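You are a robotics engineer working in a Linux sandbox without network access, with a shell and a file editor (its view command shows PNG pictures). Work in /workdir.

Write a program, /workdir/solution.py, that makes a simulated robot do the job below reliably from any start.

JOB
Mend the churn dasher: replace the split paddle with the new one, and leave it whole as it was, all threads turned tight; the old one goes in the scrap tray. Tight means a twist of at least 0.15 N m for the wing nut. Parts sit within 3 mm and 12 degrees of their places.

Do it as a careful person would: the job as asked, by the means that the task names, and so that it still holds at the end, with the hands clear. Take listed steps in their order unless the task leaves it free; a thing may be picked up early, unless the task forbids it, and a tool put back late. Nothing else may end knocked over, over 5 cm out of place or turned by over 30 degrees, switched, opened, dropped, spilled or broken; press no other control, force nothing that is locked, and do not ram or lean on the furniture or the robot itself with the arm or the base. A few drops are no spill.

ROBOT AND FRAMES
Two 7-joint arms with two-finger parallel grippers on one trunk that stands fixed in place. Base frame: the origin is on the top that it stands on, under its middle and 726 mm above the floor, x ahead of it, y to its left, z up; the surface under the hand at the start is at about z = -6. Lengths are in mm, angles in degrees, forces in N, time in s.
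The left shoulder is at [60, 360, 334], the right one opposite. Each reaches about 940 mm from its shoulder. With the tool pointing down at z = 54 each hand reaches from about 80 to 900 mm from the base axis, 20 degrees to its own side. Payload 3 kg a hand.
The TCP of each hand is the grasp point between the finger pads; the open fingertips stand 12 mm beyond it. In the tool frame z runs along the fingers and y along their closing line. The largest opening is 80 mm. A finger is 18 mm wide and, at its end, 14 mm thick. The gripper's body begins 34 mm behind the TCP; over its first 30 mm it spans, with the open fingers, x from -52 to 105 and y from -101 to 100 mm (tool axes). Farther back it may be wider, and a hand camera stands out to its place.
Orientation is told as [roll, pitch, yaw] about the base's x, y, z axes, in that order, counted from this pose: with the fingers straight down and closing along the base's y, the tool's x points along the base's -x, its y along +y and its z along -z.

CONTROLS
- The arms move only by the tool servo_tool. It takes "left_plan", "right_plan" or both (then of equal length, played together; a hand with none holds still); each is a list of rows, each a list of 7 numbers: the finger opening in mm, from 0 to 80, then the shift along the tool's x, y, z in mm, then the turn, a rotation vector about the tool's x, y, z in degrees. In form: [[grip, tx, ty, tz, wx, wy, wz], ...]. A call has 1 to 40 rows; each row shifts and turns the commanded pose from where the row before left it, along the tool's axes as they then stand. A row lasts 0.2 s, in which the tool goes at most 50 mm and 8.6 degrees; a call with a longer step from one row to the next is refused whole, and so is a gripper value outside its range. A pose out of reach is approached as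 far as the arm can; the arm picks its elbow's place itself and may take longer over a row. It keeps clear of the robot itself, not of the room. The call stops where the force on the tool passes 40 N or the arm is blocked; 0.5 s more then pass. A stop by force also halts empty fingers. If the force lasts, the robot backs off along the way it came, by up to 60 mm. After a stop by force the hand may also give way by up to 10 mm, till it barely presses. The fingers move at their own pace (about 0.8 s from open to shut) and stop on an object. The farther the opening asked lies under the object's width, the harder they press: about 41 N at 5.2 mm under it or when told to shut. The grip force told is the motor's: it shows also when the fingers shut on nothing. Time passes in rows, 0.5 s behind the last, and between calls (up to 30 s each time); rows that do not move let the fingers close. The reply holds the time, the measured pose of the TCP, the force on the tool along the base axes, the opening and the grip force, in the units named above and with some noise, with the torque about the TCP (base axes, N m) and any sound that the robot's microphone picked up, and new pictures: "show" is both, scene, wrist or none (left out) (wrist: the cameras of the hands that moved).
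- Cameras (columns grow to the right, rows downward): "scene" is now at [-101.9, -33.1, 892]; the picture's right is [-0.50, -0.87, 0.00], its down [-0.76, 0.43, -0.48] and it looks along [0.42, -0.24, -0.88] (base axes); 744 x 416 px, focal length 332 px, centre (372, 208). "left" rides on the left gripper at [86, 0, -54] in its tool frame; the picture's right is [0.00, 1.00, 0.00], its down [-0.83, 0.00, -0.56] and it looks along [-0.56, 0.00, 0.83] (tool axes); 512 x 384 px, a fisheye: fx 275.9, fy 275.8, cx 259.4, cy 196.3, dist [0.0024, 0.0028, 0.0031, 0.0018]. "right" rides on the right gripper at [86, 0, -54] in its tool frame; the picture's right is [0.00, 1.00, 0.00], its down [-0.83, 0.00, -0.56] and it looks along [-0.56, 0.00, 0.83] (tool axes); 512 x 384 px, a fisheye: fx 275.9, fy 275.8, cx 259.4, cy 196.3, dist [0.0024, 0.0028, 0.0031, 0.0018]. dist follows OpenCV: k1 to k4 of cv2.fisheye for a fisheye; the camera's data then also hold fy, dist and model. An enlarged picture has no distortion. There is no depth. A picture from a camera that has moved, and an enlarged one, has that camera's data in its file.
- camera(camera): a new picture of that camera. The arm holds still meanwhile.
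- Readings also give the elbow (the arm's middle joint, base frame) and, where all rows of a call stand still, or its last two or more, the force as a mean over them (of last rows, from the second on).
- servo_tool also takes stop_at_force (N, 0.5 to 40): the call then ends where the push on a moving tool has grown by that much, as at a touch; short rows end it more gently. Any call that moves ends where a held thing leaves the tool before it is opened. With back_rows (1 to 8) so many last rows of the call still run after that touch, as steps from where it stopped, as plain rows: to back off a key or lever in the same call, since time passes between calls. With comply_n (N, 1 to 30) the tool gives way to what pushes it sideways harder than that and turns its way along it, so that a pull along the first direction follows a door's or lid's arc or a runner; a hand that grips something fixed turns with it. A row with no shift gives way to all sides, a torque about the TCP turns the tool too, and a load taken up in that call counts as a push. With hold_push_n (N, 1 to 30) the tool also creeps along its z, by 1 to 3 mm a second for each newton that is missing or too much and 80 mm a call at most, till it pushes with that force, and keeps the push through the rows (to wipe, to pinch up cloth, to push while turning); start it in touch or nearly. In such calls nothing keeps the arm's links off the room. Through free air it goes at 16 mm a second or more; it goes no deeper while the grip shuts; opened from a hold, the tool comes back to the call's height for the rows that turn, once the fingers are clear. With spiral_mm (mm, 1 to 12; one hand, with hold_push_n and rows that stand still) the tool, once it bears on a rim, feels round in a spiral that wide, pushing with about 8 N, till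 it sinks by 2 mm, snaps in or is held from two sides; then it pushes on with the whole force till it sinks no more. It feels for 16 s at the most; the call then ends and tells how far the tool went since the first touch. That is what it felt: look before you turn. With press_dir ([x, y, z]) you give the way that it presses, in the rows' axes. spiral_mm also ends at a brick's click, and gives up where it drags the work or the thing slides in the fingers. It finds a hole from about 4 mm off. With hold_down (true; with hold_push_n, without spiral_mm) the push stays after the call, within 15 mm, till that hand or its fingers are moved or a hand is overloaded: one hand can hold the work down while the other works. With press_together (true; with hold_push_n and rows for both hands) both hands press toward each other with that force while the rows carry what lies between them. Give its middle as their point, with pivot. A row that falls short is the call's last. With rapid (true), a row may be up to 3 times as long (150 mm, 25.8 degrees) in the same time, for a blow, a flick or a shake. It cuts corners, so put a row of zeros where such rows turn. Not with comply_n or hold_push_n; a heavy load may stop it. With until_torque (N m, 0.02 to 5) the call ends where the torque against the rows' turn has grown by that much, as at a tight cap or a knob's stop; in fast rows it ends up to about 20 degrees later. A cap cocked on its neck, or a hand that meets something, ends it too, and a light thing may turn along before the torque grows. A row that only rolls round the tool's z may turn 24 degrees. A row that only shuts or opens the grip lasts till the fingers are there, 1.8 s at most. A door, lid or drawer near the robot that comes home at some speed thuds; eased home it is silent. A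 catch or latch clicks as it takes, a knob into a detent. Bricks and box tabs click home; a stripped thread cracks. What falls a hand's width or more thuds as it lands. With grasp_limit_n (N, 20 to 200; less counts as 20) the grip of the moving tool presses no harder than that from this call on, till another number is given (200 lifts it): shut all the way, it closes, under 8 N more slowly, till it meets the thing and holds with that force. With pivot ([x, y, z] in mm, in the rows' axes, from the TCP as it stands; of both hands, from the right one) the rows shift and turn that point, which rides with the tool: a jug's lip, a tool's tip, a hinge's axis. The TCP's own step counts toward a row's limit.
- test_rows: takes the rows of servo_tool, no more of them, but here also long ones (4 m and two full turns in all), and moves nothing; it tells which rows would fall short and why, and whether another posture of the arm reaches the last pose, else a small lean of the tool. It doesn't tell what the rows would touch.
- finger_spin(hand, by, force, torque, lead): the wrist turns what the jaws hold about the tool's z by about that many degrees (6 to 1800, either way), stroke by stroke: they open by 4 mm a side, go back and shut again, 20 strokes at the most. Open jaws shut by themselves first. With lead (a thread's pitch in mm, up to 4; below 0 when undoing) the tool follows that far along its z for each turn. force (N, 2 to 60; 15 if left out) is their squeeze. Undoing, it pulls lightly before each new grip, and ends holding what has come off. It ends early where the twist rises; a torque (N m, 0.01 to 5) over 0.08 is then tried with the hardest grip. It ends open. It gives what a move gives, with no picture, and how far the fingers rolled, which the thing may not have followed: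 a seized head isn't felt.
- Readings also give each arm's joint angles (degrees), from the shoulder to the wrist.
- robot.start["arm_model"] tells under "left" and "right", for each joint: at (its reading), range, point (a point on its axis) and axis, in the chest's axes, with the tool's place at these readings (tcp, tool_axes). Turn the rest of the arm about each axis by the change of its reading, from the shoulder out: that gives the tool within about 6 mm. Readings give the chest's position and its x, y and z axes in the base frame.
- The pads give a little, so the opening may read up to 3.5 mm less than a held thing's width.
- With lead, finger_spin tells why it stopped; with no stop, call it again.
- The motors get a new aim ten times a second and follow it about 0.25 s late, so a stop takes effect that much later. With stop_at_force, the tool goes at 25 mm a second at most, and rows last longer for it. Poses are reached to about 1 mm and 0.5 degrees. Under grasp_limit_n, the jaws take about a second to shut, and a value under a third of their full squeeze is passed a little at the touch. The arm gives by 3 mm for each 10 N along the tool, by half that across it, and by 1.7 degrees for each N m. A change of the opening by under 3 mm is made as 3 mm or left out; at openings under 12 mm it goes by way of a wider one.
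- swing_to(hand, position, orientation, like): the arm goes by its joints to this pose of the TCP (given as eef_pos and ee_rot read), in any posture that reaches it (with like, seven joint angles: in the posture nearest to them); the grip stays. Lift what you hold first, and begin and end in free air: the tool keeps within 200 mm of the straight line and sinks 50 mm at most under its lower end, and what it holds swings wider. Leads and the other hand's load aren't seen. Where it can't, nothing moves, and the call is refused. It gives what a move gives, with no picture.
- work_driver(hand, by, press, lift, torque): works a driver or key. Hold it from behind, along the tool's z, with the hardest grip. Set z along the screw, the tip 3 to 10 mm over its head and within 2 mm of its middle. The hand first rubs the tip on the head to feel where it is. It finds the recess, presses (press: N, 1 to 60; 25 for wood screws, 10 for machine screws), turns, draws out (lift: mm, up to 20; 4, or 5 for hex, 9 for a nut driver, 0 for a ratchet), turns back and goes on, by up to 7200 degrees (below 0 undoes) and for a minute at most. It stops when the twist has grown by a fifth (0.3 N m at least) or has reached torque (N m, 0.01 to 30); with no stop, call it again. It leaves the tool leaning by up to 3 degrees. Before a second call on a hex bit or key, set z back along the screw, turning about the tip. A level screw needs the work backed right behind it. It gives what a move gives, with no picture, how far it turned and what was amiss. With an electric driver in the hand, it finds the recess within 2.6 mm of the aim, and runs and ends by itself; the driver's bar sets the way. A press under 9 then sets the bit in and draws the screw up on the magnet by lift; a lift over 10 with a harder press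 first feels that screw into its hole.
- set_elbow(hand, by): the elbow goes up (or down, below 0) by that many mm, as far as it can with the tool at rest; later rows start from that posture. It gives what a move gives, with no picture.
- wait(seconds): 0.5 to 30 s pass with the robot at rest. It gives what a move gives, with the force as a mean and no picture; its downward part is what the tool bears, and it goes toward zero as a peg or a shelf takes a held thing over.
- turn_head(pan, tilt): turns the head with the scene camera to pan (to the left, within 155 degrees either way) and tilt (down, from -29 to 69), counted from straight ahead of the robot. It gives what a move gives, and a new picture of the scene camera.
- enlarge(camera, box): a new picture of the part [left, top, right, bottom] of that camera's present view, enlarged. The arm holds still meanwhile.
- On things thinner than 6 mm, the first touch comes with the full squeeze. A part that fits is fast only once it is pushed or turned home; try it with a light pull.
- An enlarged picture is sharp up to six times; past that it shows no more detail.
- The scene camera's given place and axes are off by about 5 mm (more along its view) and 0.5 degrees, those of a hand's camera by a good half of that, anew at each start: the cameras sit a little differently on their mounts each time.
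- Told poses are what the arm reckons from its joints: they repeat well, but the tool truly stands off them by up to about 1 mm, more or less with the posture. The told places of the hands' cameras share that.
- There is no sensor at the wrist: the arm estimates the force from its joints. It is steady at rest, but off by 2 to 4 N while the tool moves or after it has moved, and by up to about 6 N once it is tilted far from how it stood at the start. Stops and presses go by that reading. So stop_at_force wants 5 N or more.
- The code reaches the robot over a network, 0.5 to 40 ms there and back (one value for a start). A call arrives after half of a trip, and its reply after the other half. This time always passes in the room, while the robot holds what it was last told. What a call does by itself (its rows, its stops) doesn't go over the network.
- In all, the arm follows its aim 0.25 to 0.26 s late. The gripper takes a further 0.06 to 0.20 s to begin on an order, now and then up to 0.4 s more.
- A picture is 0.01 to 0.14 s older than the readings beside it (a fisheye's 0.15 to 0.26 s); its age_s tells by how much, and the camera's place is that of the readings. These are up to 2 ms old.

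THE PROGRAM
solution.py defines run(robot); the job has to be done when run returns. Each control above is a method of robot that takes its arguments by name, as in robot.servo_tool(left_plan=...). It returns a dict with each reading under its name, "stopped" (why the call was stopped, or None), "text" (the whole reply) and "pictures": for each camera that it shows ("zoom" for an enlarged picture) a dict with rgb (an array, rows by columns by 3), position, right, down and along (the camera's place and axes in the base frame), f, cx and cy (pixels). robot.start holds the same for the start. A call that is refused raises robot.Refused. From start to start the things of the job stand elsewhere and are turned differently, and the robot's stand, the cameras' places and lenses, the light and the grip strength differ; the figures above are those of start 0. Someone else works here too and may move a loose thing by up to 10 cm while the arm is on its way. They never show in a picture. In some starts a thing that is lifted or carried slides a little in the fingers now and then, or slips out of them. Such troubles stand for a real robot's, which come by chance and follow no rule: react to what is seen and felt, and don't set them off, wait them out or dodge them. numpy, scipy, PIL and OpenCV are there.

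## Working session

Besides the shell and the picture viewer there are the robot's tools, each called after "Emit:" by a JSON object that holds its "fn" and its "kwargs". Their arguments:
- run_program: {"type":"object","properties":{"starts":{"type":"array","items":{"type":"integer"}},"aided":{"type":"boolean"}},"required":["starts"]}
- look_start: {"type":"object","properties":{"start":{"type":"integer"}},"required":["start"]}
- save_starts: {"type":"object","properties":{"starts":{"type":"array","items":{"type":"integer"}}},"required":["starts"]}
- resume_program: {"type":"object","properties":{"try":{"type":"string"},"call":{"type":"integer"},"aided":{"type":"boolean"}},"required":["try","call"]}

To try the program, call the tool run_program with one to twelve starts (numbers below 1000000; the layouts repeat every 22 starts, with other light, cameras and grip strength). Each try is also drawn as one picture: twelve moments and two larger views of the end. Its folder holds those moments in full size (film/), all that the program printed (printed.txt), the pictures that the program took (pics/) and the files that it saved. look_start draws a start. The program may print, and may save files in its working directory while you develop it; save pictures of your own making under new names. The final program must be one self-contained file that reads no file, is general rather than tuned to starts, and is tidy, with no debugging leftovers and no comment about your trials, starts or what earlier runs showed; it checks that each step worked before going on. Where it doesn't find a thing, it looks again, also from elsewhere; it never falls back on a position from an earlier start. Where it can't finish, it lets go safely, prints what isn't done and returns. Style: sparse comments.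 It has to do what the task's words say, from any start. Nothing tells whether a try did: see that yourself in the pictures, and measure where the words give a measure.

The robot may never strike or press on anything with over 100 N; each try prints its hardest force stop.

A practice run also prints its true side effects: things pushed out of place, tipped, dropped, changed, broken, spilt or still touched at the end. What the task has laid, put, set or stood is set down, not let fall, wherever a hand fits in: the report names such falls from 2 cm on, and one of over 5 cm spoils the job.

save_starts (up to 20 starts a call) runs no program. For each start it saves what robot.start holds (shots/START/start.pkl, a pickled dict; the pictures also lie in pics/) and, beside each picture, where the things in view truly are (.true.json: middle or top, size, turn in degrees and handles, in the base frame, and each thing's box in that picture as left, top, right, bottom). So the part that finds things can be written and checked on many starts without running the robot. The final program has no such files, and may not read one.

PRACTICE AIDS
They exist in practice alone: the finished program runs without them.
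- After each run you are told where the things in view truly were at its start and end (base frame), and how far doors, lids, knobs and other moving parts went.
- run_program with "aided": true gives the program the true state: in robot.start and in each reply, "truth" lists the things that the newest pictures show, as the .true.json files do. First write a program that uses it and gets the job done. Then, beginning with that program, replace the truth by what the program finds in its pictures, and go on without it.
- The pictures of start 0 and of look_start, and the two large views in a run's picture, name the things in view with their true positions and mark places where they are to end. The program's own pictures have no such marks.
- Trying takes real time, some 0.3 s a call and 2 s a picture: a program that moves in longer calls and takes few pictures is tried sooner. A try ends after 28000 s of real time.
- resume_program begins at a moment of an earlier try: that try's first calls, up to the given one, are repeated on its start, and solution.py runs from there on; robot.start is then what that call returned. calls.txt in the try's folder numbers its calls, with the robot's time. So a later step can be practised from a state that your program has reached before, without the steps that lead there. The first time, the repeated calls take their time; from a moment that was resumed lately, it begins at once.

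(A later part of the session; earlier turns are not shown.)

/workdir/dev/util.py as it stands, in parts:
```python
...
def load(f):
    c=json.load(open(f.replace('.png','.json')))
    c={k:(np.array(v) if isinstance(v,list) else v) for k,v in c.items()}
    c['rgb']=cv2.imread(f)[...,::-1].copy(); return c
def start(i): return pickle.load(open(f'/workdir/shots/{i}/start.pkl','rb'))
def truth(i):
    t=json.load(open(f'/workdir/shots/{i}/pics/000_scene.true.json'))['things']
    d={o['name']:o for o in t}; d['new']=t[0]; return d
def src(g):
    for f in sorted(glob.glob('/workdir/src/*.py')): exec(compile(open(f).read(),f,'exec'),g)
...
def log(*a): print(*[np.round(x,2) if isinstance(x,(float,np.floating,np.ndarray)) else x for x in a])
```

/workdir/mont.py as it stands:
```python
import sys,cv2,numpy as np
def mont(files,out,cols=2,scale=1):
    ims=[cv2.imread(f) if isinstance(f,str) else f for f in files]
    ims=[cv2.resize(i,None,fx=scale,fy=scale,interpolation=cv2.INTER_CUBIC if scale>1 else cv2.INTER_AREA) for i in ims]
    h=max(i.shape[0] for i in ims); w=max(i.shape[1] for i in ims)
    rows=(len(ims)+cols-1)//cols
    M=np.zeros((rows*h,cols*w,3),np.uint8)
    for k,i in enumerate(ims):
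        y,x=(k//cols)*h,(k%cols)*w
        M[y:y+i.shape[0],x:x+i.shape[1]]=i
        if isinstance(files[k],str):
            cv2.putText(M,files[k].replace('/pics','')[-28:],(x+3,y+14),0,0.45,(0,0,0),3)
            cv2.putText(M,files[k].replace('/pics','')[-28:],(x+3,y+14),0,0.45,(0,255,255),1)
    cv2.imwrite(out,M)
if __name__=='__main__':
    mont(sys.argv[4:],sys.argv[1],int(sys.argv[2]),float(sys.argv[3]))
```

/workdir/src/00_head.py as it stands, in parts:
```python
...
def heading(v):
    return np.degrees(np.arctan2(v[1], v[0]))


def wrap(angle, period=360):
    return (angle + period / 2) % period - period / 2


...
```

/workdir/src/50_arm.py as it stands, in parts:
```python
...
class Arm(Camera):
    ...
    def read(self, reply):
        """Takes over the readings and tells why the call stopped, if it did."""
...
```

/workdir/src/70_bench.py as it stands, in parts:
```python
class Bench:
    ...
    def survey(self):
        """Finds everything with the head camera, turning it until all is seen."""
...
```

Emit:
{"fn": "run_program", "kwargs": {"starts": [23,24,25,26,27,28,29,30,31,32], "aided": true}}

```text
start 23: the program ran to its end; ended at 24 s after 11 calls; force stops 0; side effects: none; picture: runs/016_start23/film.png
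truly, at the start (base frame, mm): paddle middle [47.0, 131.0, 16.0], turned -125.0 degrees; spacer middle [328.0, 351.0, 121.0], turned -128.0 degrees; paddle middle [328.0, 351.0, 146.0], turned -38.0 degrees; brass collar middle [328.0, 351.0, 168.0], turned -128.0 degrees; wing nut middle [328.0, 351.0, 182.0], turned -128.0 degrees; split paddle middle [328.0, 351.0, 96.0], turned -128.0 degrees; dash scrap top [63.0, -138.0, 2.0], turned -122.0 degrees; leaflet middle [479.0, 60.0, 131.0], turned -108.0 degrees
truly, at the end (base frame, mm): paddle middle [47.0, 131.0, 16.0], turned -125.0 degrees; spacer middle [328.0, 351.0, 121.0], turned -128.0 degrees; paddle middle [328.0, 351.0, 146.0], turned -38.0 degrees; brass collar middle [328.0, 351.0, 168.0], turned -128.0 degrees; wing nut middle [328.0, 351.0, 182.0], turned -128.0 degrees; split paddle middle [328.0, 351.0, 96.0], turned -128.0 degrees; dash scrap top [63.0, -138.0, 2.0], turned -122.0 degrees

start 24: the program ran to its end; ended at 24 s after 11 calls; force stops 0; side effects: none; picture: runs/016_start24/film.png
truly, at the start (base frame, mm): paddle middle [246.0, -361.0, 14.0], turned 55.0 degrees; paddle middle [110.0, -88.0, 144.0], turned 51.0 degrees; wing nut middle [110.0, -88.0, 180.0], turned -39.0 degrees; split paddle middle [110.0, -88.0, 94.0], turned -39.0 degrees; dash scrap top [452.0, -523.0, 0.0], turned -14.0 degrees; leaflet middle [536.0, -160.0, 129.0], turned -40.0 degrees; scrap tray middle [452.0, -523.0, 13.0], turned -14.0 degrees
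truly, at the end (base frame, mm): paddle middle [246.0, -361.0, 14.0], turned 55.0 degrees; paddle middle [110.0, -88.0, 144.0], turned 51.0 degrees; brass collar middle [110.0, -88.0, 166.0], turned -39.0 degrees; wing nut middle [110.0, -88.0, 180.0], turned -39.0 degrees; split paddle middle [110.0, -88.0, 94.0], turned -39.0 degrees; dash scrap top [452.0, -523.0, 0.0], turned -14.0 degrees

start 25: the program ran to its end; ended at 24 s after 11 calls; force stops 0; side effects: none; picture: runs/016_start25/film.png
truly, at the start (base frame, mm): paddle middle [265.0, -57.0, 9.0], turned 109.0 degrees; spacer middle [124.0, -107.0, 114.0], turned -41.0 degrees; paddle middle [124.0, -107.0, 139.0], turned 49.0 degrees; brass collar middle [124.0, -107.0, 161.0], turned -41.0 degrees; wing nut middle [124.0, -107.0, 175.0], turned -41.0 degrees; split paddle middle [124.0, -107.0, 89.0], turned -41.0 degrees; dash scrap top [543.0, -389.0, -5.0], turned -32.0 degrees; leaflet middle [569.0, -18.0, 124.0], turned -53.0 degrees
truly, at the end (base frame, mm): paddle middle [265.0, -57.0, 9.0], turned 109.0 degrees; spacer middle [124.0, -107.0, 114.0], turned -41.0 degrees; paddle middle [124.0, -107.0, 139.0], turned 49.0 degrees; brass collar middle [124.0, -107.0, 161.0], turned -41.0 degrees; wing nut middle [124.0, -107.0, 175.0], turned -41.0 degrees; split paddle middle [124.0, -107.0, 89.0], turned -41.0 degrees; dash scrap top [543.0, -389.0, -5.0], turned -32.0 degrees

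start 26: the program ran to its end; ended at 25 s after 11 calls; force stops 0; side effects: none; picture: runs/016_start26/film.png
truly, at the start (base frame, mm): paddle middle [361.0, 248.0, 9.0], turned 119.0 degrees; spacer middle [353.0, 399.0, 114.0], turned -128.0 degrees; paddle middle [353.0, 399.0, 138.0], turned -38.0 degrees; brass collar middle [353.0, 399.0, 160.0], turned -128.0 degrees; wing nut middle [353.0, 399.0, 174.0], turned -128.0 degrees; split paddle middle [353.0, 399.0, 89.0], turned -128.0 degrees; dash scrap top [235.0, 138.0, -5.0], turned -100.0 degrees; leaflet middle [510.0, 74.0, 123.0], turned -114.0 degrees
truly, at the end (base frame, mm): paddle middle [361.0, 248.0, 9.0], turned 119.0 degrees; spacer middle [353.0, 399.0, 114.0], turned -128.0 degrees; paddle middle [353.0, 399.0, 138.0], turned -38.0 degrees; brass collar middle [353.0, 399.0, 160.0], turned -128.0 degrees; wing nut middle [353.0, 399.0, 174.0], turned -128.0 degrees; split paddle middle [353.0, 399.0, 89.0], turned -128.0 degrees; dash scrap top [235.0, 138.0, -5.0], turned -100.0 degrees

start 27: the program ran to its end; ended at 24 s after 11 calls; force stops 0; side effects: none; picture: runs/016_start27/film.png
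truly, at the start (base frame, mm): paddle middle [182.0, -57.0, 16.0], turned -147.0 degrees; spacer middle [242.0, 121.0, 121.0], turned -94.0 degrees; paddle middle [242.0, 121.0, 146.0], turned -4.0 degrees; brass collar middle [242.0, 121.0, 168.0], turned -94.0 degrees; wing nut middle [242.0, 121.0, 182.0], turned -94.0 degrees; split paddle middle [242.0, 121.0, 96.0], turned -94.0 degrees; dash scrap top [300.0, -348.0, 2.0], turned -110.0 degrees; leaflet middle [538.0, -223.0, 131.0], turned -102.0 degrees
truly, at the end (base frame, mm): paddle middle [182.0, -57.0, 16.0], turned -147.0 degrees; spacer middle [242.0, 121.0, 121.0], turned -94.0 degrees; paddle middle [242.0, 121.0, 146.0], turned -4.0 degrees; brass collar middle [242.0, 121.0, 168.0], turned -94.0 degrees; wing nut middle [242.0, 121.0, 182.0], turned -94.0 degrees; split paddle middle [242.0, 121.0, 96.0], turned -94.0 degrees; dash scrap top [300.0, -348.0, 2.0], turned -110.0 degrees

start 28: the program crashed; ended at 73 s after 37 calls; force stops 0; side effects: none; picture: runs/016_start28/film.png
truly, at the start (base frame, mm): paddle middle [570.0, 290.0, 10.0], turned 160.0 degrees; spacer middle [753.0, 395.0, 115.0], turned -135.0 degrees; paddle middle [753.0, 395.0, 139.0], turned -45.0 degrees; brass collar middle [753.0, 395.0, 161.0], turned -135.0 degrees; wing nut middle [753.0, 395.0, 175.0], turned -135.0 degrees; split paddle middle [753.0, 395.0, 90.0], turned -135.0 degrees; dash scrap top [467.0, 50.0, -4.0], turned -118.0 degrees; scrap tray middle [467.0, 50.0, 9.0], turned -118.0 degrees; leaflet middle [828.0, 64.0, 124.0], turned -121.0 degrees
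truly, at the end (base frame, mm): paddle middle [570.0, 290.0, 10.0], turned 160.0 degrees; spacer middle [753.0, 395.0, 115.0], turned -135.0 degrees; paddle middle [753.0, 395.0, 139.0], turned -45.0 degrees; brass collar middle [753.0, 395.0, 161.0], turned -135.0 degrees; wing nut middle [753.0, 395.0, 175.0], turned -135.0 degrees; split paddle middle [753.0, 395.0, 90.0], turned -135.0 degrees; dash scrap top [467.0, 50.0, -4.0], turned -118.0 degrees
Traceback (most recent call last):
  File "solution.py", line 1113, in run
    try: b.survey()
         ~~~~~~~~^^
  File "solution.py", line 914, in survey
    raise Trouble(f"the {thing.name} is nowhere to be seen")
<run_path>.Trouble: the dasher is nowhere to be seen

start 29: the program ran to its end; ended at 25 s after 11 calls; force stops 0; side effects: none; picture: runs/016_start29/film.png
truly, at the start (base frame, mm): paddle middle [178.0, 185.0, 11.0], turned -130.0 degrees; spacer middle [275.0, 367.0, 115.0], turned -93.0 degrees; paddle middle [275.0, 367.0, 140.0], turned -3.0 degrees; brass collar middle [275.0, 367.0, 162.0], turned -93.0 degrees; wing nut middle [275.0, 367.0, 176.0], turned -93.0 degrees; split paddle middle [275.0, 367.0, 90.0], turned -93.0 degrees; dash scrap top [150.0, -114.0, -3.0], turned -80.0 degrees; leaflet middle [563.0, 97.0, 125.0], turned -85.0 degrees
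truly, at the end (base frame, mm): paddle middle [178.0, 185.0, 11.0], turned -130.0 degrees; spacer middle [275.0, 367.0, 115.0], turned -93.0 degrees; paddle middle [275.0, 367.0, 140.0], turned -3.0 degrees; brass collar middle [275.0, 367.0, 162.0], turned -93.0 degrees; wing nut middle [275.0, 367.0, 176.0], turned -93.0 degrees; split paddle middle [275.0, 367.0, 90.0], turned -93.0 degrees; dash scrap top [150.0, -114.0, -3.0], turned -80.0 degrees

start 30: the program ran to its end; ended at 25 s after 11 calls; force stops 0; side effects: none; picture: runs/016_start30/film.png
truly, at the start (base frame, mm): paddle middle [363.0, 231.0, 9.0], turned -111.0 degrees; spacer middle [242.0, 414.0, 114.0], turned -88.0 degrees; paddle middle [242.0, 414.0, 139.0], turned 2.0 degrees; brass collar middle [242.0, 414.0, 161.0], turned -88.0 degrees; wing nut middle [242.0, 414.0, 175.0], turned -88.0 degrees; split paddle middle [242.0, 414.0, 89.0], turned -88.0 degrees; dash scrap top [216.0, -168.0, -5.0], turned -76.0 degrees; leaflet middle [560.0, 235.0, 124.0], turned -75.0 degrees
truly, at the end (base frame, mm): paddle middle [363.0, 231.0, 9.0], turned -111.0 degrees; spacer middle [242.0, 414.0, 114.0], turned -88.0 degrees; paddle middle [242.0, 414.0, 139.0], turned 2.0 degrees; brass collar middle [242.0, 414.0, 161.0], turned -88.0 degrees; wing nut middle [242.0, 414.0, 175.0], turned -88.0 degrees; split paddle middle [242.0, 414.0, 89.0], turned -88.0 degrees; dash scrap top [216.0, -168.0, -5.0], turned -76.0 degrees

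start 31: the program ran to its end; ended at 24 s after 11 calls; force stops 0; side effects: none; picture: runs/016_start31/film.png
truly, at the start (base frame, mm): paddle middle [173.0, 37.0, 17.0], turned 43.0 degrees; spacer middle [287.0, 274.0, 121.0], turned -97.0 degrees; paddle middle [287.0, 274.0, 146.0], turned -7.0 degrees; brass collar middle [287.0, 274.0, 168.0], turned -97.0 degrees; wing nut middle [287.0, 274.0, 182.0], turned -97.0 degrees; split paddle middle [287.0, 274.0, 97.0], turned -97.0 degrees; dash scrap top [116.0, -168.0, 3.0], turned -113.0 degrees; leaflet middle [560.0, -64.0, 131.0], turned -107.0 degrees
truly, at the end (base frame, mm): paddle middle [173.0, 37.0, 17.0], turned 43.0 degrees; spacer middle [287.0, 274.0, 121.0], turned -97.0 degrees; paddle middle [287.0, 274.0, 146.0], turned -7.0 degrees; brass collar middle [287.0, 274.0, 168.0], turned -97.0 degrees; wing nut middle [287.0, 274.0, 182.0], turned -97.0 degrees; split paddle middle [287.0, 274.0, 97.0], turned -97.0 degrees; dash scrap top [116.0, -168.0, 3.0], turned -113.0 degrees

start 32: the program ran to its end; ended at 27 s after 13 calls; force stops 0; side effects: none; picture: runs/016_start32/film.png
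truly, at the start (base frame, mm): paddle middle [447.0, 255.0, 9.0], turned 113.0 degrees; spacer middle [388.0, 403.0, 114.0], turned -133.0 degrees; paddle middle [388.0, 403.0, 139.0], turned -43.0 degrees; brass collar middle [388.0, 403.0, 161.0], turned -133.0 degrees; wing nut middle [388.0, 403.0, 175.0], turned -133.0 degrees; split paddle middle [388.0, 403.0, 89.0], turned -133.0 degrees; dash scrap top [208.0, 182.0, -5.0], turned -112.0 degrees; leaflet middle [523.0, -9.0, 123.0], turned -122.0 degrees
truly, at the end (base frame, mm): paddle middle [447.0, 255.0, 9.0], turned 113.0 degrees; spacer middle [388.0, 403.0, 114.0], turned -133.0 degrees; paddle middle [388.0, 403.0, 139.0], turned -43.0 degrees; brass collar middle [388.0, 403.0, 161.0], turned -133.0 degrees; wing nut middle [388.0, 403.0, 175.0], turned -133.0 degrees; split paddle middle [388.0, 403.0, 89.0], turned -133.0 degrees; dash scrap top [208.0, 182.0, -5.0], turned -112.0 degrees
```

Emit:
{"fn": "run_program", "kwargs": {"starts": [33,34,35,36,37,38,39,40,41,42], "aided": true}}

```text
start 33: the program ran to its end; ended at 24 s after 11 calls; force stops 0; side effects: none; picture: runs/017_start33/film.png
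truly, at the start (base frame, mm): paddle middle [91.0, 45.0, 15.0], turned -80.0 degrees; paddle middle [216.0, 132.0, 145.0], turned 2.0 degrees; brass collar middle [216.0, 132.0, 167.0], turned -88.0 degrees; wing nut middle [216.0, 132.0, 181.0], turned -88.0 degrees; split paddle middle [216.0, 132.0, 95.0], turned -88.0 degrees; dash scrap top [369.0, -310.0, 1.0], turned -97.0 degrees; leaflet middle [602.0, -92.0, 130.0], turned -92.0 degrees
truly, at the end (base frame, mm): paddle middle [91.0, 45.0, 15.0], turned -80.0 degrees; spacer middle [216.0, 132.0, 120.0], turned -88.0 degrees; paddle middle [216.0, 132.0, 145.0], turned 2.0 degrees; brass collar middle [216.0, 132.0, 167.0], turned -88.0 degrees; wing nut middle [216.0, 132.0, 181.0], turned -88.0 degrees; split paddle middle [216.0, 132.0, 95.0], turned -88.0 degrees; dash scrap top [369.0, -310.0, 1.0], turned -97.0 degrees

start 34: the program ran to its end; ended at 41 s after 20 calls; force stops 0; side effects: none; picture: runs/017_start34/film.png
truly, at the start (base frame, mm): paddle middle [336.0, 155.0, 14.0], turned 98.0 degrees; spacer middle [225.0, 198.0, 119.0], turned -96.0 degrees; paddle middle [225.0, 198.0, 144.0], turned -6.0 degrees; brass collar middle [225.0, 198.0, 166.0], turned -96.0 degrees; wing nut middle [225.0, 198.0, 180.0], turned -96.0 degrees; split paddle middle [225.0, 198.0, 94.0], turned -96.0 degrees; dash scrap top [172.0, -199.0, 0.0], turned -82.0 degrees
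truly, at the end (base frame, mm): paddle middle [336.0, 155.0, 14.0], turned 98.0 degrees; spacer middle [225.0, 198.0, 119.0], turned -96.0 degrees; paddle middle [225.0, 198.0, 144.0], turned -6.0 degrees; brass collar middle [225.0, 198.0, 166.0], turned -96.0 degrees; wing nut middle [225.0, 198.0, 180.0], turned -96.0 degrees; split paddle middle [225.0, 198.0, 94.0], turned -96.0 degrees; dash scrap top [172.0, -199.0, 0.0], turned -82.0 degrees

start 35: the program ran to its end; ended at 39 s after 19 calls; force stops 0; side effects: none; picture: runs/017_start35/film.png
truly, at the start (base frame, mm): paddle middle [165.0, -151.0, 11.0], turned -105.0 degrees; spacer middle [217.0, 105.0, 116.0], turned -94.0 degrees; paddle middle [217.0, 105.0, 141.0], turned -4.0 degrees; brass collar middle [217.0, 105.0, 163.0], turned -94.0 degrees; wing nut middle [217.0, 105.0, 177.0], turned -94.0 degrees; split paddle middle [217.0, 105.0, 91.0], turned -94.0 degrees; dash scrap top [307.0, -303.0, -3.0], turned -62.0 degrees; leaflet middle [576.0, -124.0, 126.0], turned -80.0 degrees
truly, at the end (base frame, mm): paddle middle [165.0, -151.0, 11.0], turned -105.0 degrees; spacer middle [217.0, 105.0, 116.0], turned -94.0 degrees; paddle middle [217.0, 105.0, 141.0], turned -4.0 degrees; brass collar middle [217.0, 105.0, 163.0], turned -94.0 degrees; wing nut middle [217.0, 105.0, 177.0], turned -94.0 degrees; split paddle middle [217.0, 105.0, 91.0], turned -94.0 degrees; dash scrap top [307.0, -303.0, -3.0], turned -62.0 degrees

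start 36: the program ran to its end; ended at 25 s after 11 calls; force stops 0; side effects: none; picture: runs/017_start36/film.png
truly, at the start (base frame, mm): paddle middle [243.0, 283.0, 16.0], turned -131.0 degrees; spacer middle [390.0, 406.0, 121.0], turned -132.0 degrees; paddle middle [390.0, 406.0, 146.0], turned -42.0 degrees; brass collar middle [390.0, 406.0, 168.0], turned -132.0 degrees; wing nut middle [390.0, 406.0, 182.0], turned -132.0 degrees; split paddle middle [390.0, 406.0, 96.0], turned -132.0 degrees; dash scrap top [116.0, 102.0, 2.0], turned -133.0 degrees; leaflet middle [465.0, 112.0, 131.0], turned -129.0 degrees
truly, at the end (base frame, mm): paddle middle [243.0, 283.0, 16.0], turned -131.0 degrees; spacer middle [390.0, 406.0, 121.0], turned -132.0 degrees; paddle middle [390.0, 406.0, 146.0], turned -42.0 degrees; brass collar middle [390.0, 406.0, 168.0], turned -132.0 degrees; wing nut middle [390.0, 406.0, 182.0], turned -132.0 degrees; split paddle middle [390.0, 406.0, 96.0], turned -132.0 degrees; dash scrap top [116.0, 102.0, 2.0], turned -133.0 degrees

start 37: the program ran to its end; ended at 24 s after 11 calls; force stops 0; side effects: none; picture: runs/017_start37/film.png
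truly, at the start (base frame, mm): paddle middle [271.0, -135.0, 17.0], turned 110.0 degrees; spacer middle [123.0, -79.0, 121.0], turned -38.0 degrees; paddle middle [123.0, -79.0, 146.0], turned 52.0 degrees; brass collar middle [123.0, -79.0, 168.0], turned -38.0 degrees; wing nut middle [123.0, -79.0, 182.0], turned -38.0 degrees; split paddle middle [123.0, -79.0, 97.0], turned -38.0 degrees; dash scrap top [514.0, -271.0, 3.0], turned -38.0 degrees; leaflet middle [566.0, -16.0, 131.0], turned -50.0 degrees
truly, at the end (base frame, mm): paddle middle [271.0, -135.0, 17.0], turned 110.0 degrees; spacer middle [123.0, -79.0, 121.0], turned -38.0 degrees; paddle middle [123.0, -79.0, 146.0], turned 52.0 degrees; brass collar middle [123.0, -79.0, 168.0], turned -38.0 degrees; wing nut middle [123.0, -79.0, 182.0], turned -38.0 degrees; split paddle middle [123.0, -79.0, 97.0], turned -38.0 degrees; dash scrap top [514.0, -271.0, 3.0], turned -38.0 degrees

start 38: the program ran to its end; ended at 35 s after 13 calls; force stops 0; side effects: none; picture: runs/017_start38/film.png
truly, at the start (base frame, mm): paddle middle [152.0, -28.0, 10.0], turned 108.0 degrees; spacer middle [228.0, 152.0, 115.0], turned -87.0 degrees; paddle middle [228.0, 152.0, 140.0], turned 3.0 degrees; wing nut middle [228.0, 152.0, 176.0], turned -87.0 degrees; split paddle middle [228.0, 152.0, 90.0], turned -87.0 degrees; dash scrap top [252.0, -398.0, -4.0], turned -117.0 degrees; leaflet middle [566.0, 59.0, 125.0], turned -74.0 degrees
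truly, at the end (base frame, mm): paddle middle [152.0, -28.0, 10.0], turned 108.0 degrees; spacer middle [228.0, 152.0, 115.0], turned -87.0 degrees; paddle middle [228.0, 152.0, 140.0], turned 3.0 degrees; brass collar middle [228.0, 152.0, 162.0], turned -87.0 degrees; wing nut middle [228.0, 152.0, 176.0], turned -87.0 degrees; split paddle middle [228.0, 152.0, 90.0], turned -87.0 degrees; dash scrap top [252.0, -398.0, -4.0], turned -117.0 degrees

start 39: the program ran to its end; ended at 24 s after 11 calls; force stops 0; side effects: none; picture: runs/017_start39/film.png
truly, at the start (base frame, mm): paddle middle [285.0, -162.0, 13.0], turned 124.0 degrees; paddle middle [124.0, -99.0, 143.0], turned 51.0 degrees; brass collar middle [124.0, -99.0, 165.0], turned -39.0 degrees; wing nut middle [124.0, -99.0, 179.0], turned -39.0 degrees; split paddle middle [124.0, -99.0, 93.0], turned -39.0 degrees; dash scrap top [547.0, -372.0, -1.0], turned -53.0 degrees; leaflet middle [552.0, 10.0, 128.0], turned -39.0 degrees
truly, at the end (base frame, mm): paddle middle [285.0, -162.0, 13.0], turned 124.0 degrees; spacer middle [124.0, -99.0, 118.0], turned -39.0 degrees; paddle middle [124.0, -99.0, 143.0], turned 51.0 degrees; brass collar middle [124.0, -99.0, 165.0], turned -39.0 degrees; wing nut middle [124.0, -99.0, 179.0], turned -39.0 degrees; split paddle middle [124.0, -99.0, 93.0], turned -39.0 degrees; dash scrap top [547.0, -372.0, -1.0], turned -53.0 degrees

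start 40: the program ran to its end; ended at 25 s after 11 calls; force stops 0; side effects: none; picture: runs/017_start40/film.png
truly, at the start (base frame, mm): paddle middle [329.0, -366.0, 10.0], turned 109.0 degrees; spacer middle [115.0, -87.0, 115.0], turned -40.0 degrees; paddle middle [115.0, -87.0, 139.0], turned 50.0 degrees; brass collar middle [115.0, -87.0, 161.0], turned -40.0 degrees; wing nut middle [115.0, -87.0, 175.0], turned -40.0 degrees; split paddle middle [115.0, -87.0, 90.0], turned -40.0 degrees; dash scrap top [526.0, -427.0, -4.0], turned -47.0 degrees; leaflet middle [517.0, -64.0, 124.0], turned -58.0 degrees
truly, at the end (base frame, mm): paddle middle [329.0, -366.0, 10.0], turned 109.0 degrees; paddle middle [115.0, -87.0, 139.0], turned 50.0 degrees; wing nut middle [115.0, -87.0, 175.0], turned -40.0 degrees; split paddle middle [115.0, -87.0, 90.0], turned -40.0 degrees; dash scrap top [526.0, -427.0, -4.0], turned -47.0 degrees

start 41: the program ran to its end; ended at 35 s after 13 calls; force stops 0; side effects: none; picture: runs/017_start41/film.png
truly, at the start (base frame, mm): paddle middle [84.0, -81.0, 9.0], turned 107.0 degrees; spacer middle [267.0, 168.0, 113.0], turned -93.0 degrees; paddle middle [267.0, 168.0, 138.0], turned -3.0 degrees; brass collar middle [267.0, 168.0, 160.0], turned -93.0 degrees; wing nut middle [267.0, 168.0, 174.0], turned -93.0 degrees; split paddle middle [267.0, 168.0, 89.0], turned -93.0 degrees; dash scrap top [259.0, -421.0, -5.0], turned -128.0 degrees; leaflet middle [597.0, 28.0, 123.0], turned -96.0 degrees
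truly, at the end (base frame, mm): paddle middle [84.0, -81.0, 9.0], turned 107.0 degrees; spacer middle [267.0, 168.0, 113.0], turned -93.0 degrees; paddle middle [267.0, 168.0, 138.0], turned -3.0 degrees; brass collar middle [267.0, 168.0, 160.0], turned -93.0 degrees; wing nut middle [267.0, 168.0, 174.0], turned -93.0 degrees; split paddle middle [267.0, 168.0, 89.0], turned -93.0 degrees; dash scrap top [259.0, -421.0, -5.0], turned -128.0 degrees

start 42: the program ran to its end; ended at 23 s after 11 calls; force stops 0; side effects: none; picture: runs/017_start42/film.png
truly, at the start (base frame, mm): paddle middle [218.0, -118.0, 15.0], turned -70.0 degrees; spacer middle [258.0, 163.0, 120.0], turned -94.0 degrees; paddle middle [258.0, 163.0, 145.0], turned -4.0 degrees; brass collar middle [258.0, 163.0, 167.0], turned -94.0 degrees; wing nut middle [258.0, 163.0, 181.0], turned -94.0 degrees; split paddle middle [258.0, 163.0, 95.0], turned -94.0 degrees; dash scrap top [354.0, -335.0, 1.0], turned -63.0 degrees; leaflet middle [556.0, 38.0, 130.0], turned -81.0 degrees
truly, at the end (base frame, mm): paddle middle [218.0, -118.0, 15.0], turned -70.0 degrees; spacer middle [258.0, 163.0, 120.0], turned -94.0 degrees; paddle middle [258.0, 163.0, 145.0], turned -4.0 degrees; brass collar middle [258.0, 163.0, 167.0], turned -94.0 degrees; wing nut middle [258.0, 163.0, 181.0], turned -94.0 degrees; split paddle middle [258.0, 163.0, 95.0], turned -94.0 degrees; dash scrap top [354.0, -335.0, 1.0], turned -63.0 degrees
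```

```bash
cd /workdir; cd dev; cat > t11.py <<'EOF'
from util import *
src(globals())
for d in sorted(glob.glob('../runs/01[567]_start*'),key=lambda d:d[-2:]):
    D=pickle.load(open(d+'/survey.pkl','rb')); t=D['truth']; P=D['poses']
    e=lambda T,n,k='centre',per=360:None if T is None or n not in t else np.r_[T[:2,3]-t[n][k][:2],wrap(heading(T[:3,0])-t[n]['yaw'],per)].round().astype(int)
    L=open(d+'/log.txt').read().split('\n')
    log(d[-2:],e(P[0],'split paddle'),e(P[1],'dash scrap','top',180),e(P[2],'leaflet'),P[4][:2,3].round(),len(D['spots']),[round((T[:2,3]-t['split paddle']['centre'][:2])@T[:2,0]-h[0]) for T,h,_ in D['walls']],L[0][7:],[l.split(']')[1] for l in L if l.startswith('ident')][:5])
EOF
python3 t11.py; cd ..; python3 mont.py v/a.png 2 1 runs/016_start28/pics/007_scene.png runs/017_start34/pics/007_scene.png
```

```text
22 [-3 -2  0] [-10   3   0] None [ 307. -262.] 151 [506] 0.88 0.82 [' 0.76 0.72 0.45', ' 0.17 0.07 0.9']
23 [-10   2   0] [-1  8  0] None [ 40. 132.] 143 [495] 0.9 0.95 [' 0.74 0.52 0.36', ' 0.19 0.04 0.89']
24 [-1 -9  0] [-14  10   0] None [ 247. -370.] 155 [515] 0.84 0.87 [' 0.76 0.73 0.41', ' 0.15 0.13 0.84']
25 [-12   9   0] [-30  24  -1] None [249. -47.] 191 [490] 0.91 0.93 [' 0.18 0.06 0.82', ' 0.73 0.84 0.42']
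26 [-7  3  0] [-8  0  0] None [354. 253.] 119 [479] 0.97 0.96 [' 0.14 0.06 0.94', ' 0.73 0.59 0.37']
27 [-1  4  0] [-7  6  0] None [179. -53.] 198 [502] 0.96 0.97 [' 0.17 0.04 0.88', ' 0.75 0.73 0.36']
28 None [-23   8   0] None [-651. -687.] 0 [514] 0.97 0.85 [' 0.18 0.11 0.33', ' 0.15 0.05 0.81', ' 0.16 0.06 0.3', ' 0.24 0.15 0.3', ' 0.19 0.12 0.3']
29 [-7  5  0] [3 6 1] None [171. 189.] 206 [499] 0.99 0.97 [' 0.73 0.67 0.31', ' 0.2 0.04 0.86']
30 [ -6 -10   0] [-12   5   0] None [357. 223.] 251 [509] 0.94 0.97 [' 0.69 0.58 0.3', ' 0.12 0.04 0.83']
31 [-9 -5  1] [-9 10 -1] None [167.  31.] 224 [513] 0.85 0.96 [' 0.15 0.05 0.92', ' 0.72 0.8 0.32']
32 [-9  7 -1] [ -2 -14   0] None [437. 261.] 159 [546] 0.99 0.95 [' 0.77 0.71 0.39', ' 0.15 0.01 0.28', ' 0.14 0.04 0.21', ' 0.17 0.1 0.84']
33 [-1 -9  0] [-16   0   1] None [91. 36.] 239 [502] 0.96 0.96 [' 0.17 0.04 0.81', ' 0.73 0.71 0.24']
34 [0 6 0] [5 0 2] None [324. 162.] 247 [483] 0.86 0.94 [' 0.68 0.8 0.32', ' 0.13 0.03 0.22', ' 0.07 0.02 0.14', ' 0.11 0.06 0.16', ' 0.07 0.13 0.14']
35 [-2 -4  0] [-1  7  0] None [ 161. -151.] 174 [509] 0.95 0.96 [' 0.17 0.06 0.85', ' 0.34 0.69 0.27', ' 0.15 0.02 0.3', ' 0.16 0.03 0.42', ' 0.15 0.02 0.31']
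36 [0 5 0] [2 3 0] None [243. 287.] 100 [507] 0.9 0.93 [' 0.23 0.06 0.85', ' 0.79 0.55 0.34']
37 [-2  1  0] [-7  7  0] None [ 268. -133.] 176 [500] 0.94 0.91 [' 0.75 0.7 0.42', ' 0.17 0.09 0.83']
38 [-5 -7  0] [-6  6  2] None [148. -32.] 255 [496] 0.68 0.92 [' 0.15 0.03 0.81', ' 0.65 0.59 0.38']
39 [ 1  0 -1] [-9  3 -1] None [ 287. -164.] 229 [505] 0.9 0.87 [' 0.74 0.74 0.44', ' 0.17 0.1 0.83']
40 [-3 -5 -1] [-16   9   1] None [ 324. -370.] 164 [504] 0.85 0.98 [' 0.78 0.75 0.44', ' 0.16 0.04 0.87']
41 [-17   7   1] [-14  23   3] None [ 72. -70.] 273 [481] 0.7 0.96 [' 0.18 0.06 0.89', ' 0.68 0.59 0.4']
42 [ 1 14  0] [13  6  0] None [ 218. -105.] 217 [491] 0.95 0.97 [' 0.18 0.04 0.82', ' 0.73 0.7 0.36']
43 [-3  3 -1] [-6 -5 -1] None [105.  37.] 116 [508] 0.84 0.81 [' 0.23 0.09 0.83', ' 0.73 0.86 0.38']
```

Emit:
{"fn": "save_starts", "kwargs": {"starts": [100,101,102,103,104,105,106,107,108,109,110,111,112,113,114,115,116,117,118,119]}}

```text
shots/100: start.pkl, pics/000_scene.true.json, pics/000_right.true.json, pics/000_left.true.json
shots/101: start.pkl, pics/000_scene.true.json, pics/000_right.true.json, pics/000_left.true.json
shots/102: start.pkl, pics/000_scene.true.json, pics/000_right.true.json, pics/000_left.true.json
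shots/103: start.pkl, pics/000_scene.true.json, pics/000_right.true.json, pics/000_left.true.json
shots/104: start.pkl, pics/000_scene.true.json, pics/000_right.true.json, pics/000_left.true.json
shots/105: start.pkl, pics/000_scene.true.json, pics/000_right.true.json, pics/000_left.true.json
shots/106: start.pkl, pics/000_scene.true.json, pics/000_right.true.json, pics/000_left.true.json
shots/107: start.pkl, pics/000_scene.true.json, pics/000_right.true.json, pics/000_left.true.json
shots/108: start.pkl, pics/000_scene.true.json, pics/000_right.true.json, pics/000_left.true.json
shots/109: start.pkl, pics/000_scene.true.json, pics/000_right.true.json, pics/000_left.true.json
shots/110: start.pkl, pics/000_scene.true.json, pics/000_right.true.json, pics/000_left.true.json
shots/111: start.pkl, pics/000_scene.true.json, pics/000_right.true.json, pics/000_left.true.json
shots/112: start.pkl, pics/000_scene.true.json, pics/000_right.true.json, pics/000_left.true.json
shots/113: start.pkl, pics/000_scene.true.json, pics/000_right.true.json, pics/000_left.true.json
shots/114: start.pkl, pics/000_scene.true.json, pics/000_right.true.json, pics/000_left.true.json
shots/115: start.pkl, pics/000_scene.true.json, pics/000_right.true.json, pics/000_left.true.json
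shots/116: start.pkl, pics/000_scene.true.json, pics/000_right.true.json, pics/000_left.true.json
shots/117: start.pkl, pics/000_scene.true.json, pics/000_right.true.json, pics/000_left.true.json
shots/118: start.pkl, pics/000_scene.true.json, pics/000_right.true.json, pics/000_left.true.json
shots/119: start.pkl, pics/000_scene.true.json, pics/000_right.true.json, pics/000_left.true.json
```

View /workdir/v/a.png

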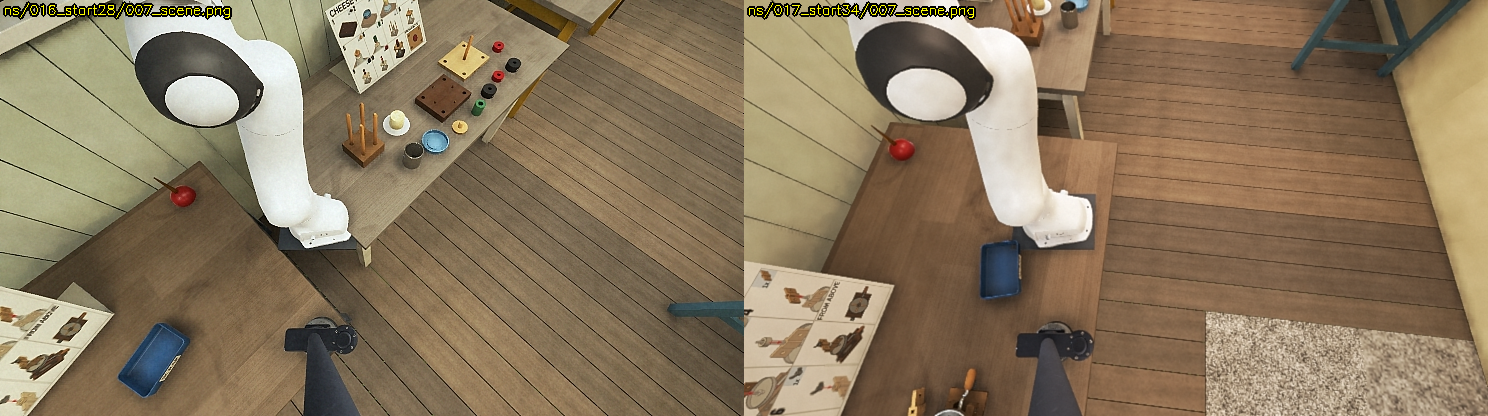

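Emit:
{"fn": "save_starts", "kwargs": {"starts": [120,121,122,123,124,125,126,127,128,129,130,131,132,133,134,135,136,137,138,139]}}

```text
shots/120: start.pkl, pics/000_scene.true.json, pics/000_right.true.json, pics/000_left.true.json
shots/121: start.pkl, pics/000_scene.true.json, pics/000_right.true.json, pics/000_left.true.json
shots/122: start.pkl, pics/000_scene.true.json, pics/000_right.true.json, pics/000_left.true.json
shots/123: start.pkl, pics/000_scene.true.json, pics/000_right.true.json, pics/000_left.true.json
shots/124: start.pkl, pics/000_scene.true.json, pics/000_right.true.json, pics/000_left.true.json
shots/125: start.pkl, pics/000_scene.true.json, pics/000_right.true.json, pics/000_left.true.json
shots/126: start.pkl, pics/000_scene.true.json, pics/000_right.true.json, pics/000_left.true.json
shots/127: start.pkl, pics/000_scene.true.json, pics/000_right.true.json, pics/000_left.true.json
shots/128: start.pkl, pics/000_scene.true.json, pics/000_right.true.json, pics/000_left.true.json
shots/129: start.pkl, pics/000_scene.true.json, pics/000_right.true.json, pics/000_left.true.json
shots/130: start.pkl, pics/000_scene.true.json, pics/000_right.true.json, pics/000_left.true.json
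shots/131: start.pkl, pics/000_scene.true.json, pics/000_right.true.json, pics/000_left.true.json
shots/132: start.pkl, pics/000_scene.true.json, pics/000_right.true.json, pics/000_left.true.json
shots/133: start.pkl, pics/000_scene.true.json, pics/000_right.true.json, pics/000_left.true.json
shots/134: start.pkl, pics/000_scene.true.json, pics/000_right.true.json, pics/000_left.true.json
shots/135: start.pkl, pics/000_scene.true.json, pics/000_right.true.json, pics/000_left.true.json
shots/136: start.pkl, pics/000_scene.true.json, pics/000_right.true.json, pics/000_left.true.json
shots/137: start.pkl, pics/000_scene.true.json, pics/000_right.true.json, pics/000_left.true.json
shots/138: start.pkl, pics/000_scene.true.json, pics/000_right.true.json, pics/000_left.true.json
shots/139: start.pkl, pics/000_scene.true.json, pics/000_right.true.json, pics/000_left.true.json
```

Emit:
{"fn": "save_starts", "kwargs": {"starts": [140,141,142,143,144,145,146,147,148,149,150,151,152,153,154,155,156,157,158,159]}}

```text
shots/140: start.pkl, pics/000_scene.true.json, pics/000_right.true.json, pics/000_left.true.json
shots/141: start.pkl, pics/000_scene.true.json, pics/000_right.true.json, pics/000_left.true.json
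shots/142: start.pkl, pics/000_scene.true.json, pics/000_right.true.json, pics/000_left.true.json
shots/143: start.pkl, pics/000_scene.true.json, pics/000_right.true.json, pics/000_left.true.json
shots/144: start.pkl, pics/000_scene.true.json, pics/000_right.true.json, pics/000_left.true.json
shots/145: start.pkl, pics/000_scene.true.json, pics/000_right.true.json, pics/000_left.true.json
shots/146: start.pkl, pics/000_scene.true.json, pics/000_right.true.json, pics/000_left.true.json
shots/147: start.pkl, pics/000_scene.true.json, pics/000_right.true.json, pics/000_left.true.json
shots/148: start.pkl, pics/000_scene.true.json, pics/000_right.true.json, pics/000_left.true.json
shots/149: start.pkl, pics/000_scene.true.json, pics/000_right.true.json, pics/000_left.true.json
shots/150: start.pkl, pics/000_scene.true.json, pics/000_right.true.json, pics/000_left.true.json
shots/151: start.pkl, pics/000_scene.true.json, pics/000_right.true.json, pics/000_left.true.json
shots/152: start.pkl, pics/000_scene.true.json, pics/000_right.true.json, pics/000_left.true.json
shots/153: start.pkl, pics/000_scene.true.json, pics/000_right.true.json, pics/000_left.true.json
shots/154: start.pkl, pics/000_scene.true.json, pics/000_right.true.json, pics/000_left.true.json
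shots/155: start.pkl, pics/000_scene.true.json, pics/000_right.true.json, pics/000_left.true.json
shots/156: start.pkl, pics/000_scene.true.json, pics/000_right.true.json, pics/000_left.true.json
shots/157: start.pkl, pics/000_scene.true.json, pics/000_right.true.json, pics/000_left.true.json
shots/158: start.pkl, pics/000_scene.true.json, pics/000_right.true.json, pics/000_left.true.json
shots/159: start.pkl, pics/000_scene.true.json, pics/000_right.true.json, pics/000_left.true.json
```

```bash
cd /workdir/dev; python3 - <<'EOF'
from util import *
for i in sorted(range(100,160),key=lambda i:i%22):
    try: t=truth(i)
    except Exception as e: print(i,'-'); continue
    f=lambda n,k='centre':'%d,%d/%d'%(*t[n][k][:2],t[n]['yaw']) if n in t else None
    s=start(i)
    print(i%22,i,f('split paddle'),f('new'),f('dash scrap','top'),np.round(s['head pan, tilt']).astype(int))
EOF
cd ..; ls runs/016_start28/pics | grep scene.png | tr '\n' ' '; python3 mont.py v/a.png 2 1 runs/016_start28/pics/008_scene.png runs/017_start34/pics/008_scene.png
```

```text
0 110 147,-93/-40 309,-260/-102 531,-424/-14 [-22  62]
0 132 147,-93/-40 309,-260/-102 531,-424/-14 [-25  61]
0 154 147,-93/-40 309,-261/-102 531,-424/-14 [-24  61]
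1 111 328,351/-128 47,131/-125 63,-138/-122 [-4 66]
1 133 328,351/-128 47,131/-125 63,-138/-122 [22 63]
1 155 328,351/-128 47,131/-125 63,-138/-122 [ 9 67]
2 112 110,-88/-39 246,-361/55 452,-523/-14 [-26  63]
2 134 110,-88/-39 246,-361/55 452,-523/-14 [-60  58]
2 156 110,-88/-39 246,-361/55 452,-523/-14 [-35  63]
3 113 124,-107/-41 265,-57/109 543,-389/-32 [-20  62]
3 135 124,-107/-41 265,-57/109 543,-389/-32 [-44  67]
3 157 124,-107/-41 265,-57/109 543,-389/-32 [-12  64]
4 114 424,407/-128 431,257/119 306,147/-100 [37 52]
4 136 424,407/-128 431,257/119 306,147/-100 [29 59]
4 158 353,399/-128 361,248/119 235,138/-100 [27 62]
5 115 242,121/-94 182,-57/-147 300,-348/-110 [-2 68]
5 137 242,121/-94 182,-57/-147 300,-348/-110 [-14  58]
5 159 242,121/-94 182,-57/-147 300,-348/-110 [-17  59]
6 116 97,-97/-45 203,-280/-110 442,-383/-28 [-19  65]
6 138 97,-97/-45 203,-280/-110 442,-383/-28 [-22  64]
7 117 275,367/-93 178,185/-130 150,-114/-80 [18 68]
7 139 275,367/-93 178,185/-130 150,-114/-80 [22 64]
8 118 106,-96/-43 321,-140/-66 499,-526/-31 [-36  62]
8 140 242,414/-88 363,231/-111 216,-168/-76 [ 7 67]
9 119 287,274/-97 173,37/43 116,-168/-113 [-7 67]
9 141 287,274/-97 173,37/43 116,-168/-113 [ 8 70]
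10 120 388,403/-133 447,255/113 208,182/-112 [33 54]
10 142 388,403/-133 447,255/113 208,182/-112 [30 61]
11 121 216,132/-88 91,45/-80 369,-310/-97 [-8 66]
11 143 216,132/-88 91,45/-80 369,-310/-97 [-6 65]
12 100 225,198/-96 336,155/98 172,-199/-82 [-4 68]
12 122 235,298/-96 346,255/98 183,-99/-82 [-15  57]
12 144 225,198/-96 336,155/98 172,-199/-82 [-31  62]
13 101 217,105/-94 165,-151/-105 307,-303/-62 [-39  69]
13 123 217,105/-94 165,-151/-105 307,-303/-62 [-20  65]
13 145 217,105/-94 165,-151/-105 307,-303/-62 [-25  64]
14 102 390,406/-132 243,283/-131 116,102/-133 [33 64]
14 124 390,406/-132 243,283/-131 116,102/-133 [15 62]
14 146 390,406/-132 243,283/-131 116,102/-133 [26 64]
15 103 123,-79/-38 271,-135/110 514,-271/-38 [-20  64]
15 125 123,-79/-38 271,-135/110 514,-271/-38 [-47  63]
15 147 123,-79/-38 271,-135/110 514,-271/-38 [-11  64]
16 104 228,152/-87 152,-29/108 252,-398/-117 [-9 68]
16 126 228,152/-87 152,-29/108 252,-398/-117 [-37  64]
16 148 228,152/-87 152,-28/108 252,-398/-117 [-16  62]
17 105 124,-99/-39 285,-162/124 547,-372/-53 [-46  66]
17 127 124,-99/-39 285,-162/124 547,-372/-53 [-23  62]
17 149 124,-99/-39 285,-162/124 547,-372/-53 [-21  62]
18 106 115,-87/-40 329,-366/109 526,-427/-47 [-22  63]
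18 128 115,-87/-40 329,-366/109 526,-427/-47 [-31  63]
18 150 115,-87/-40 329,-366/109 526,-427/-47 [-32  63]
19 107 271,268/-93 89,19/107 264,-321/-128 [-6 70]
19 129 271,268/-93 89,19/107 264,-321/-128 [ 1 69]
19 151 267,168/-93 84,-81/107 259,-421/-128 [-15  66]
20 108 258,163/-94 218,-118/-70 354,-335/-63 [-18  63]
20 130 258,163/-94 218,-118/-70 354,-336/-63 [-12  64]
20 152 258,163/-94 218,-118/-70 354,-336/-63 [-12  63]
21 109 70,-153/88 107,36/-8 216,279/85 [-1 72]
21 131 70,-153/88 107,36/-8 216,279/85 [-6 62]
21 153 70,-153/88 107,36/-8 216,279/85 [ 7 72]
000_scene.png 006_scene.png 007_scene.png 008_scene.png 009_scene.png 016_scene.png 020_scene.png 027_scene.png 031_scene.png 042_scene.png 
```

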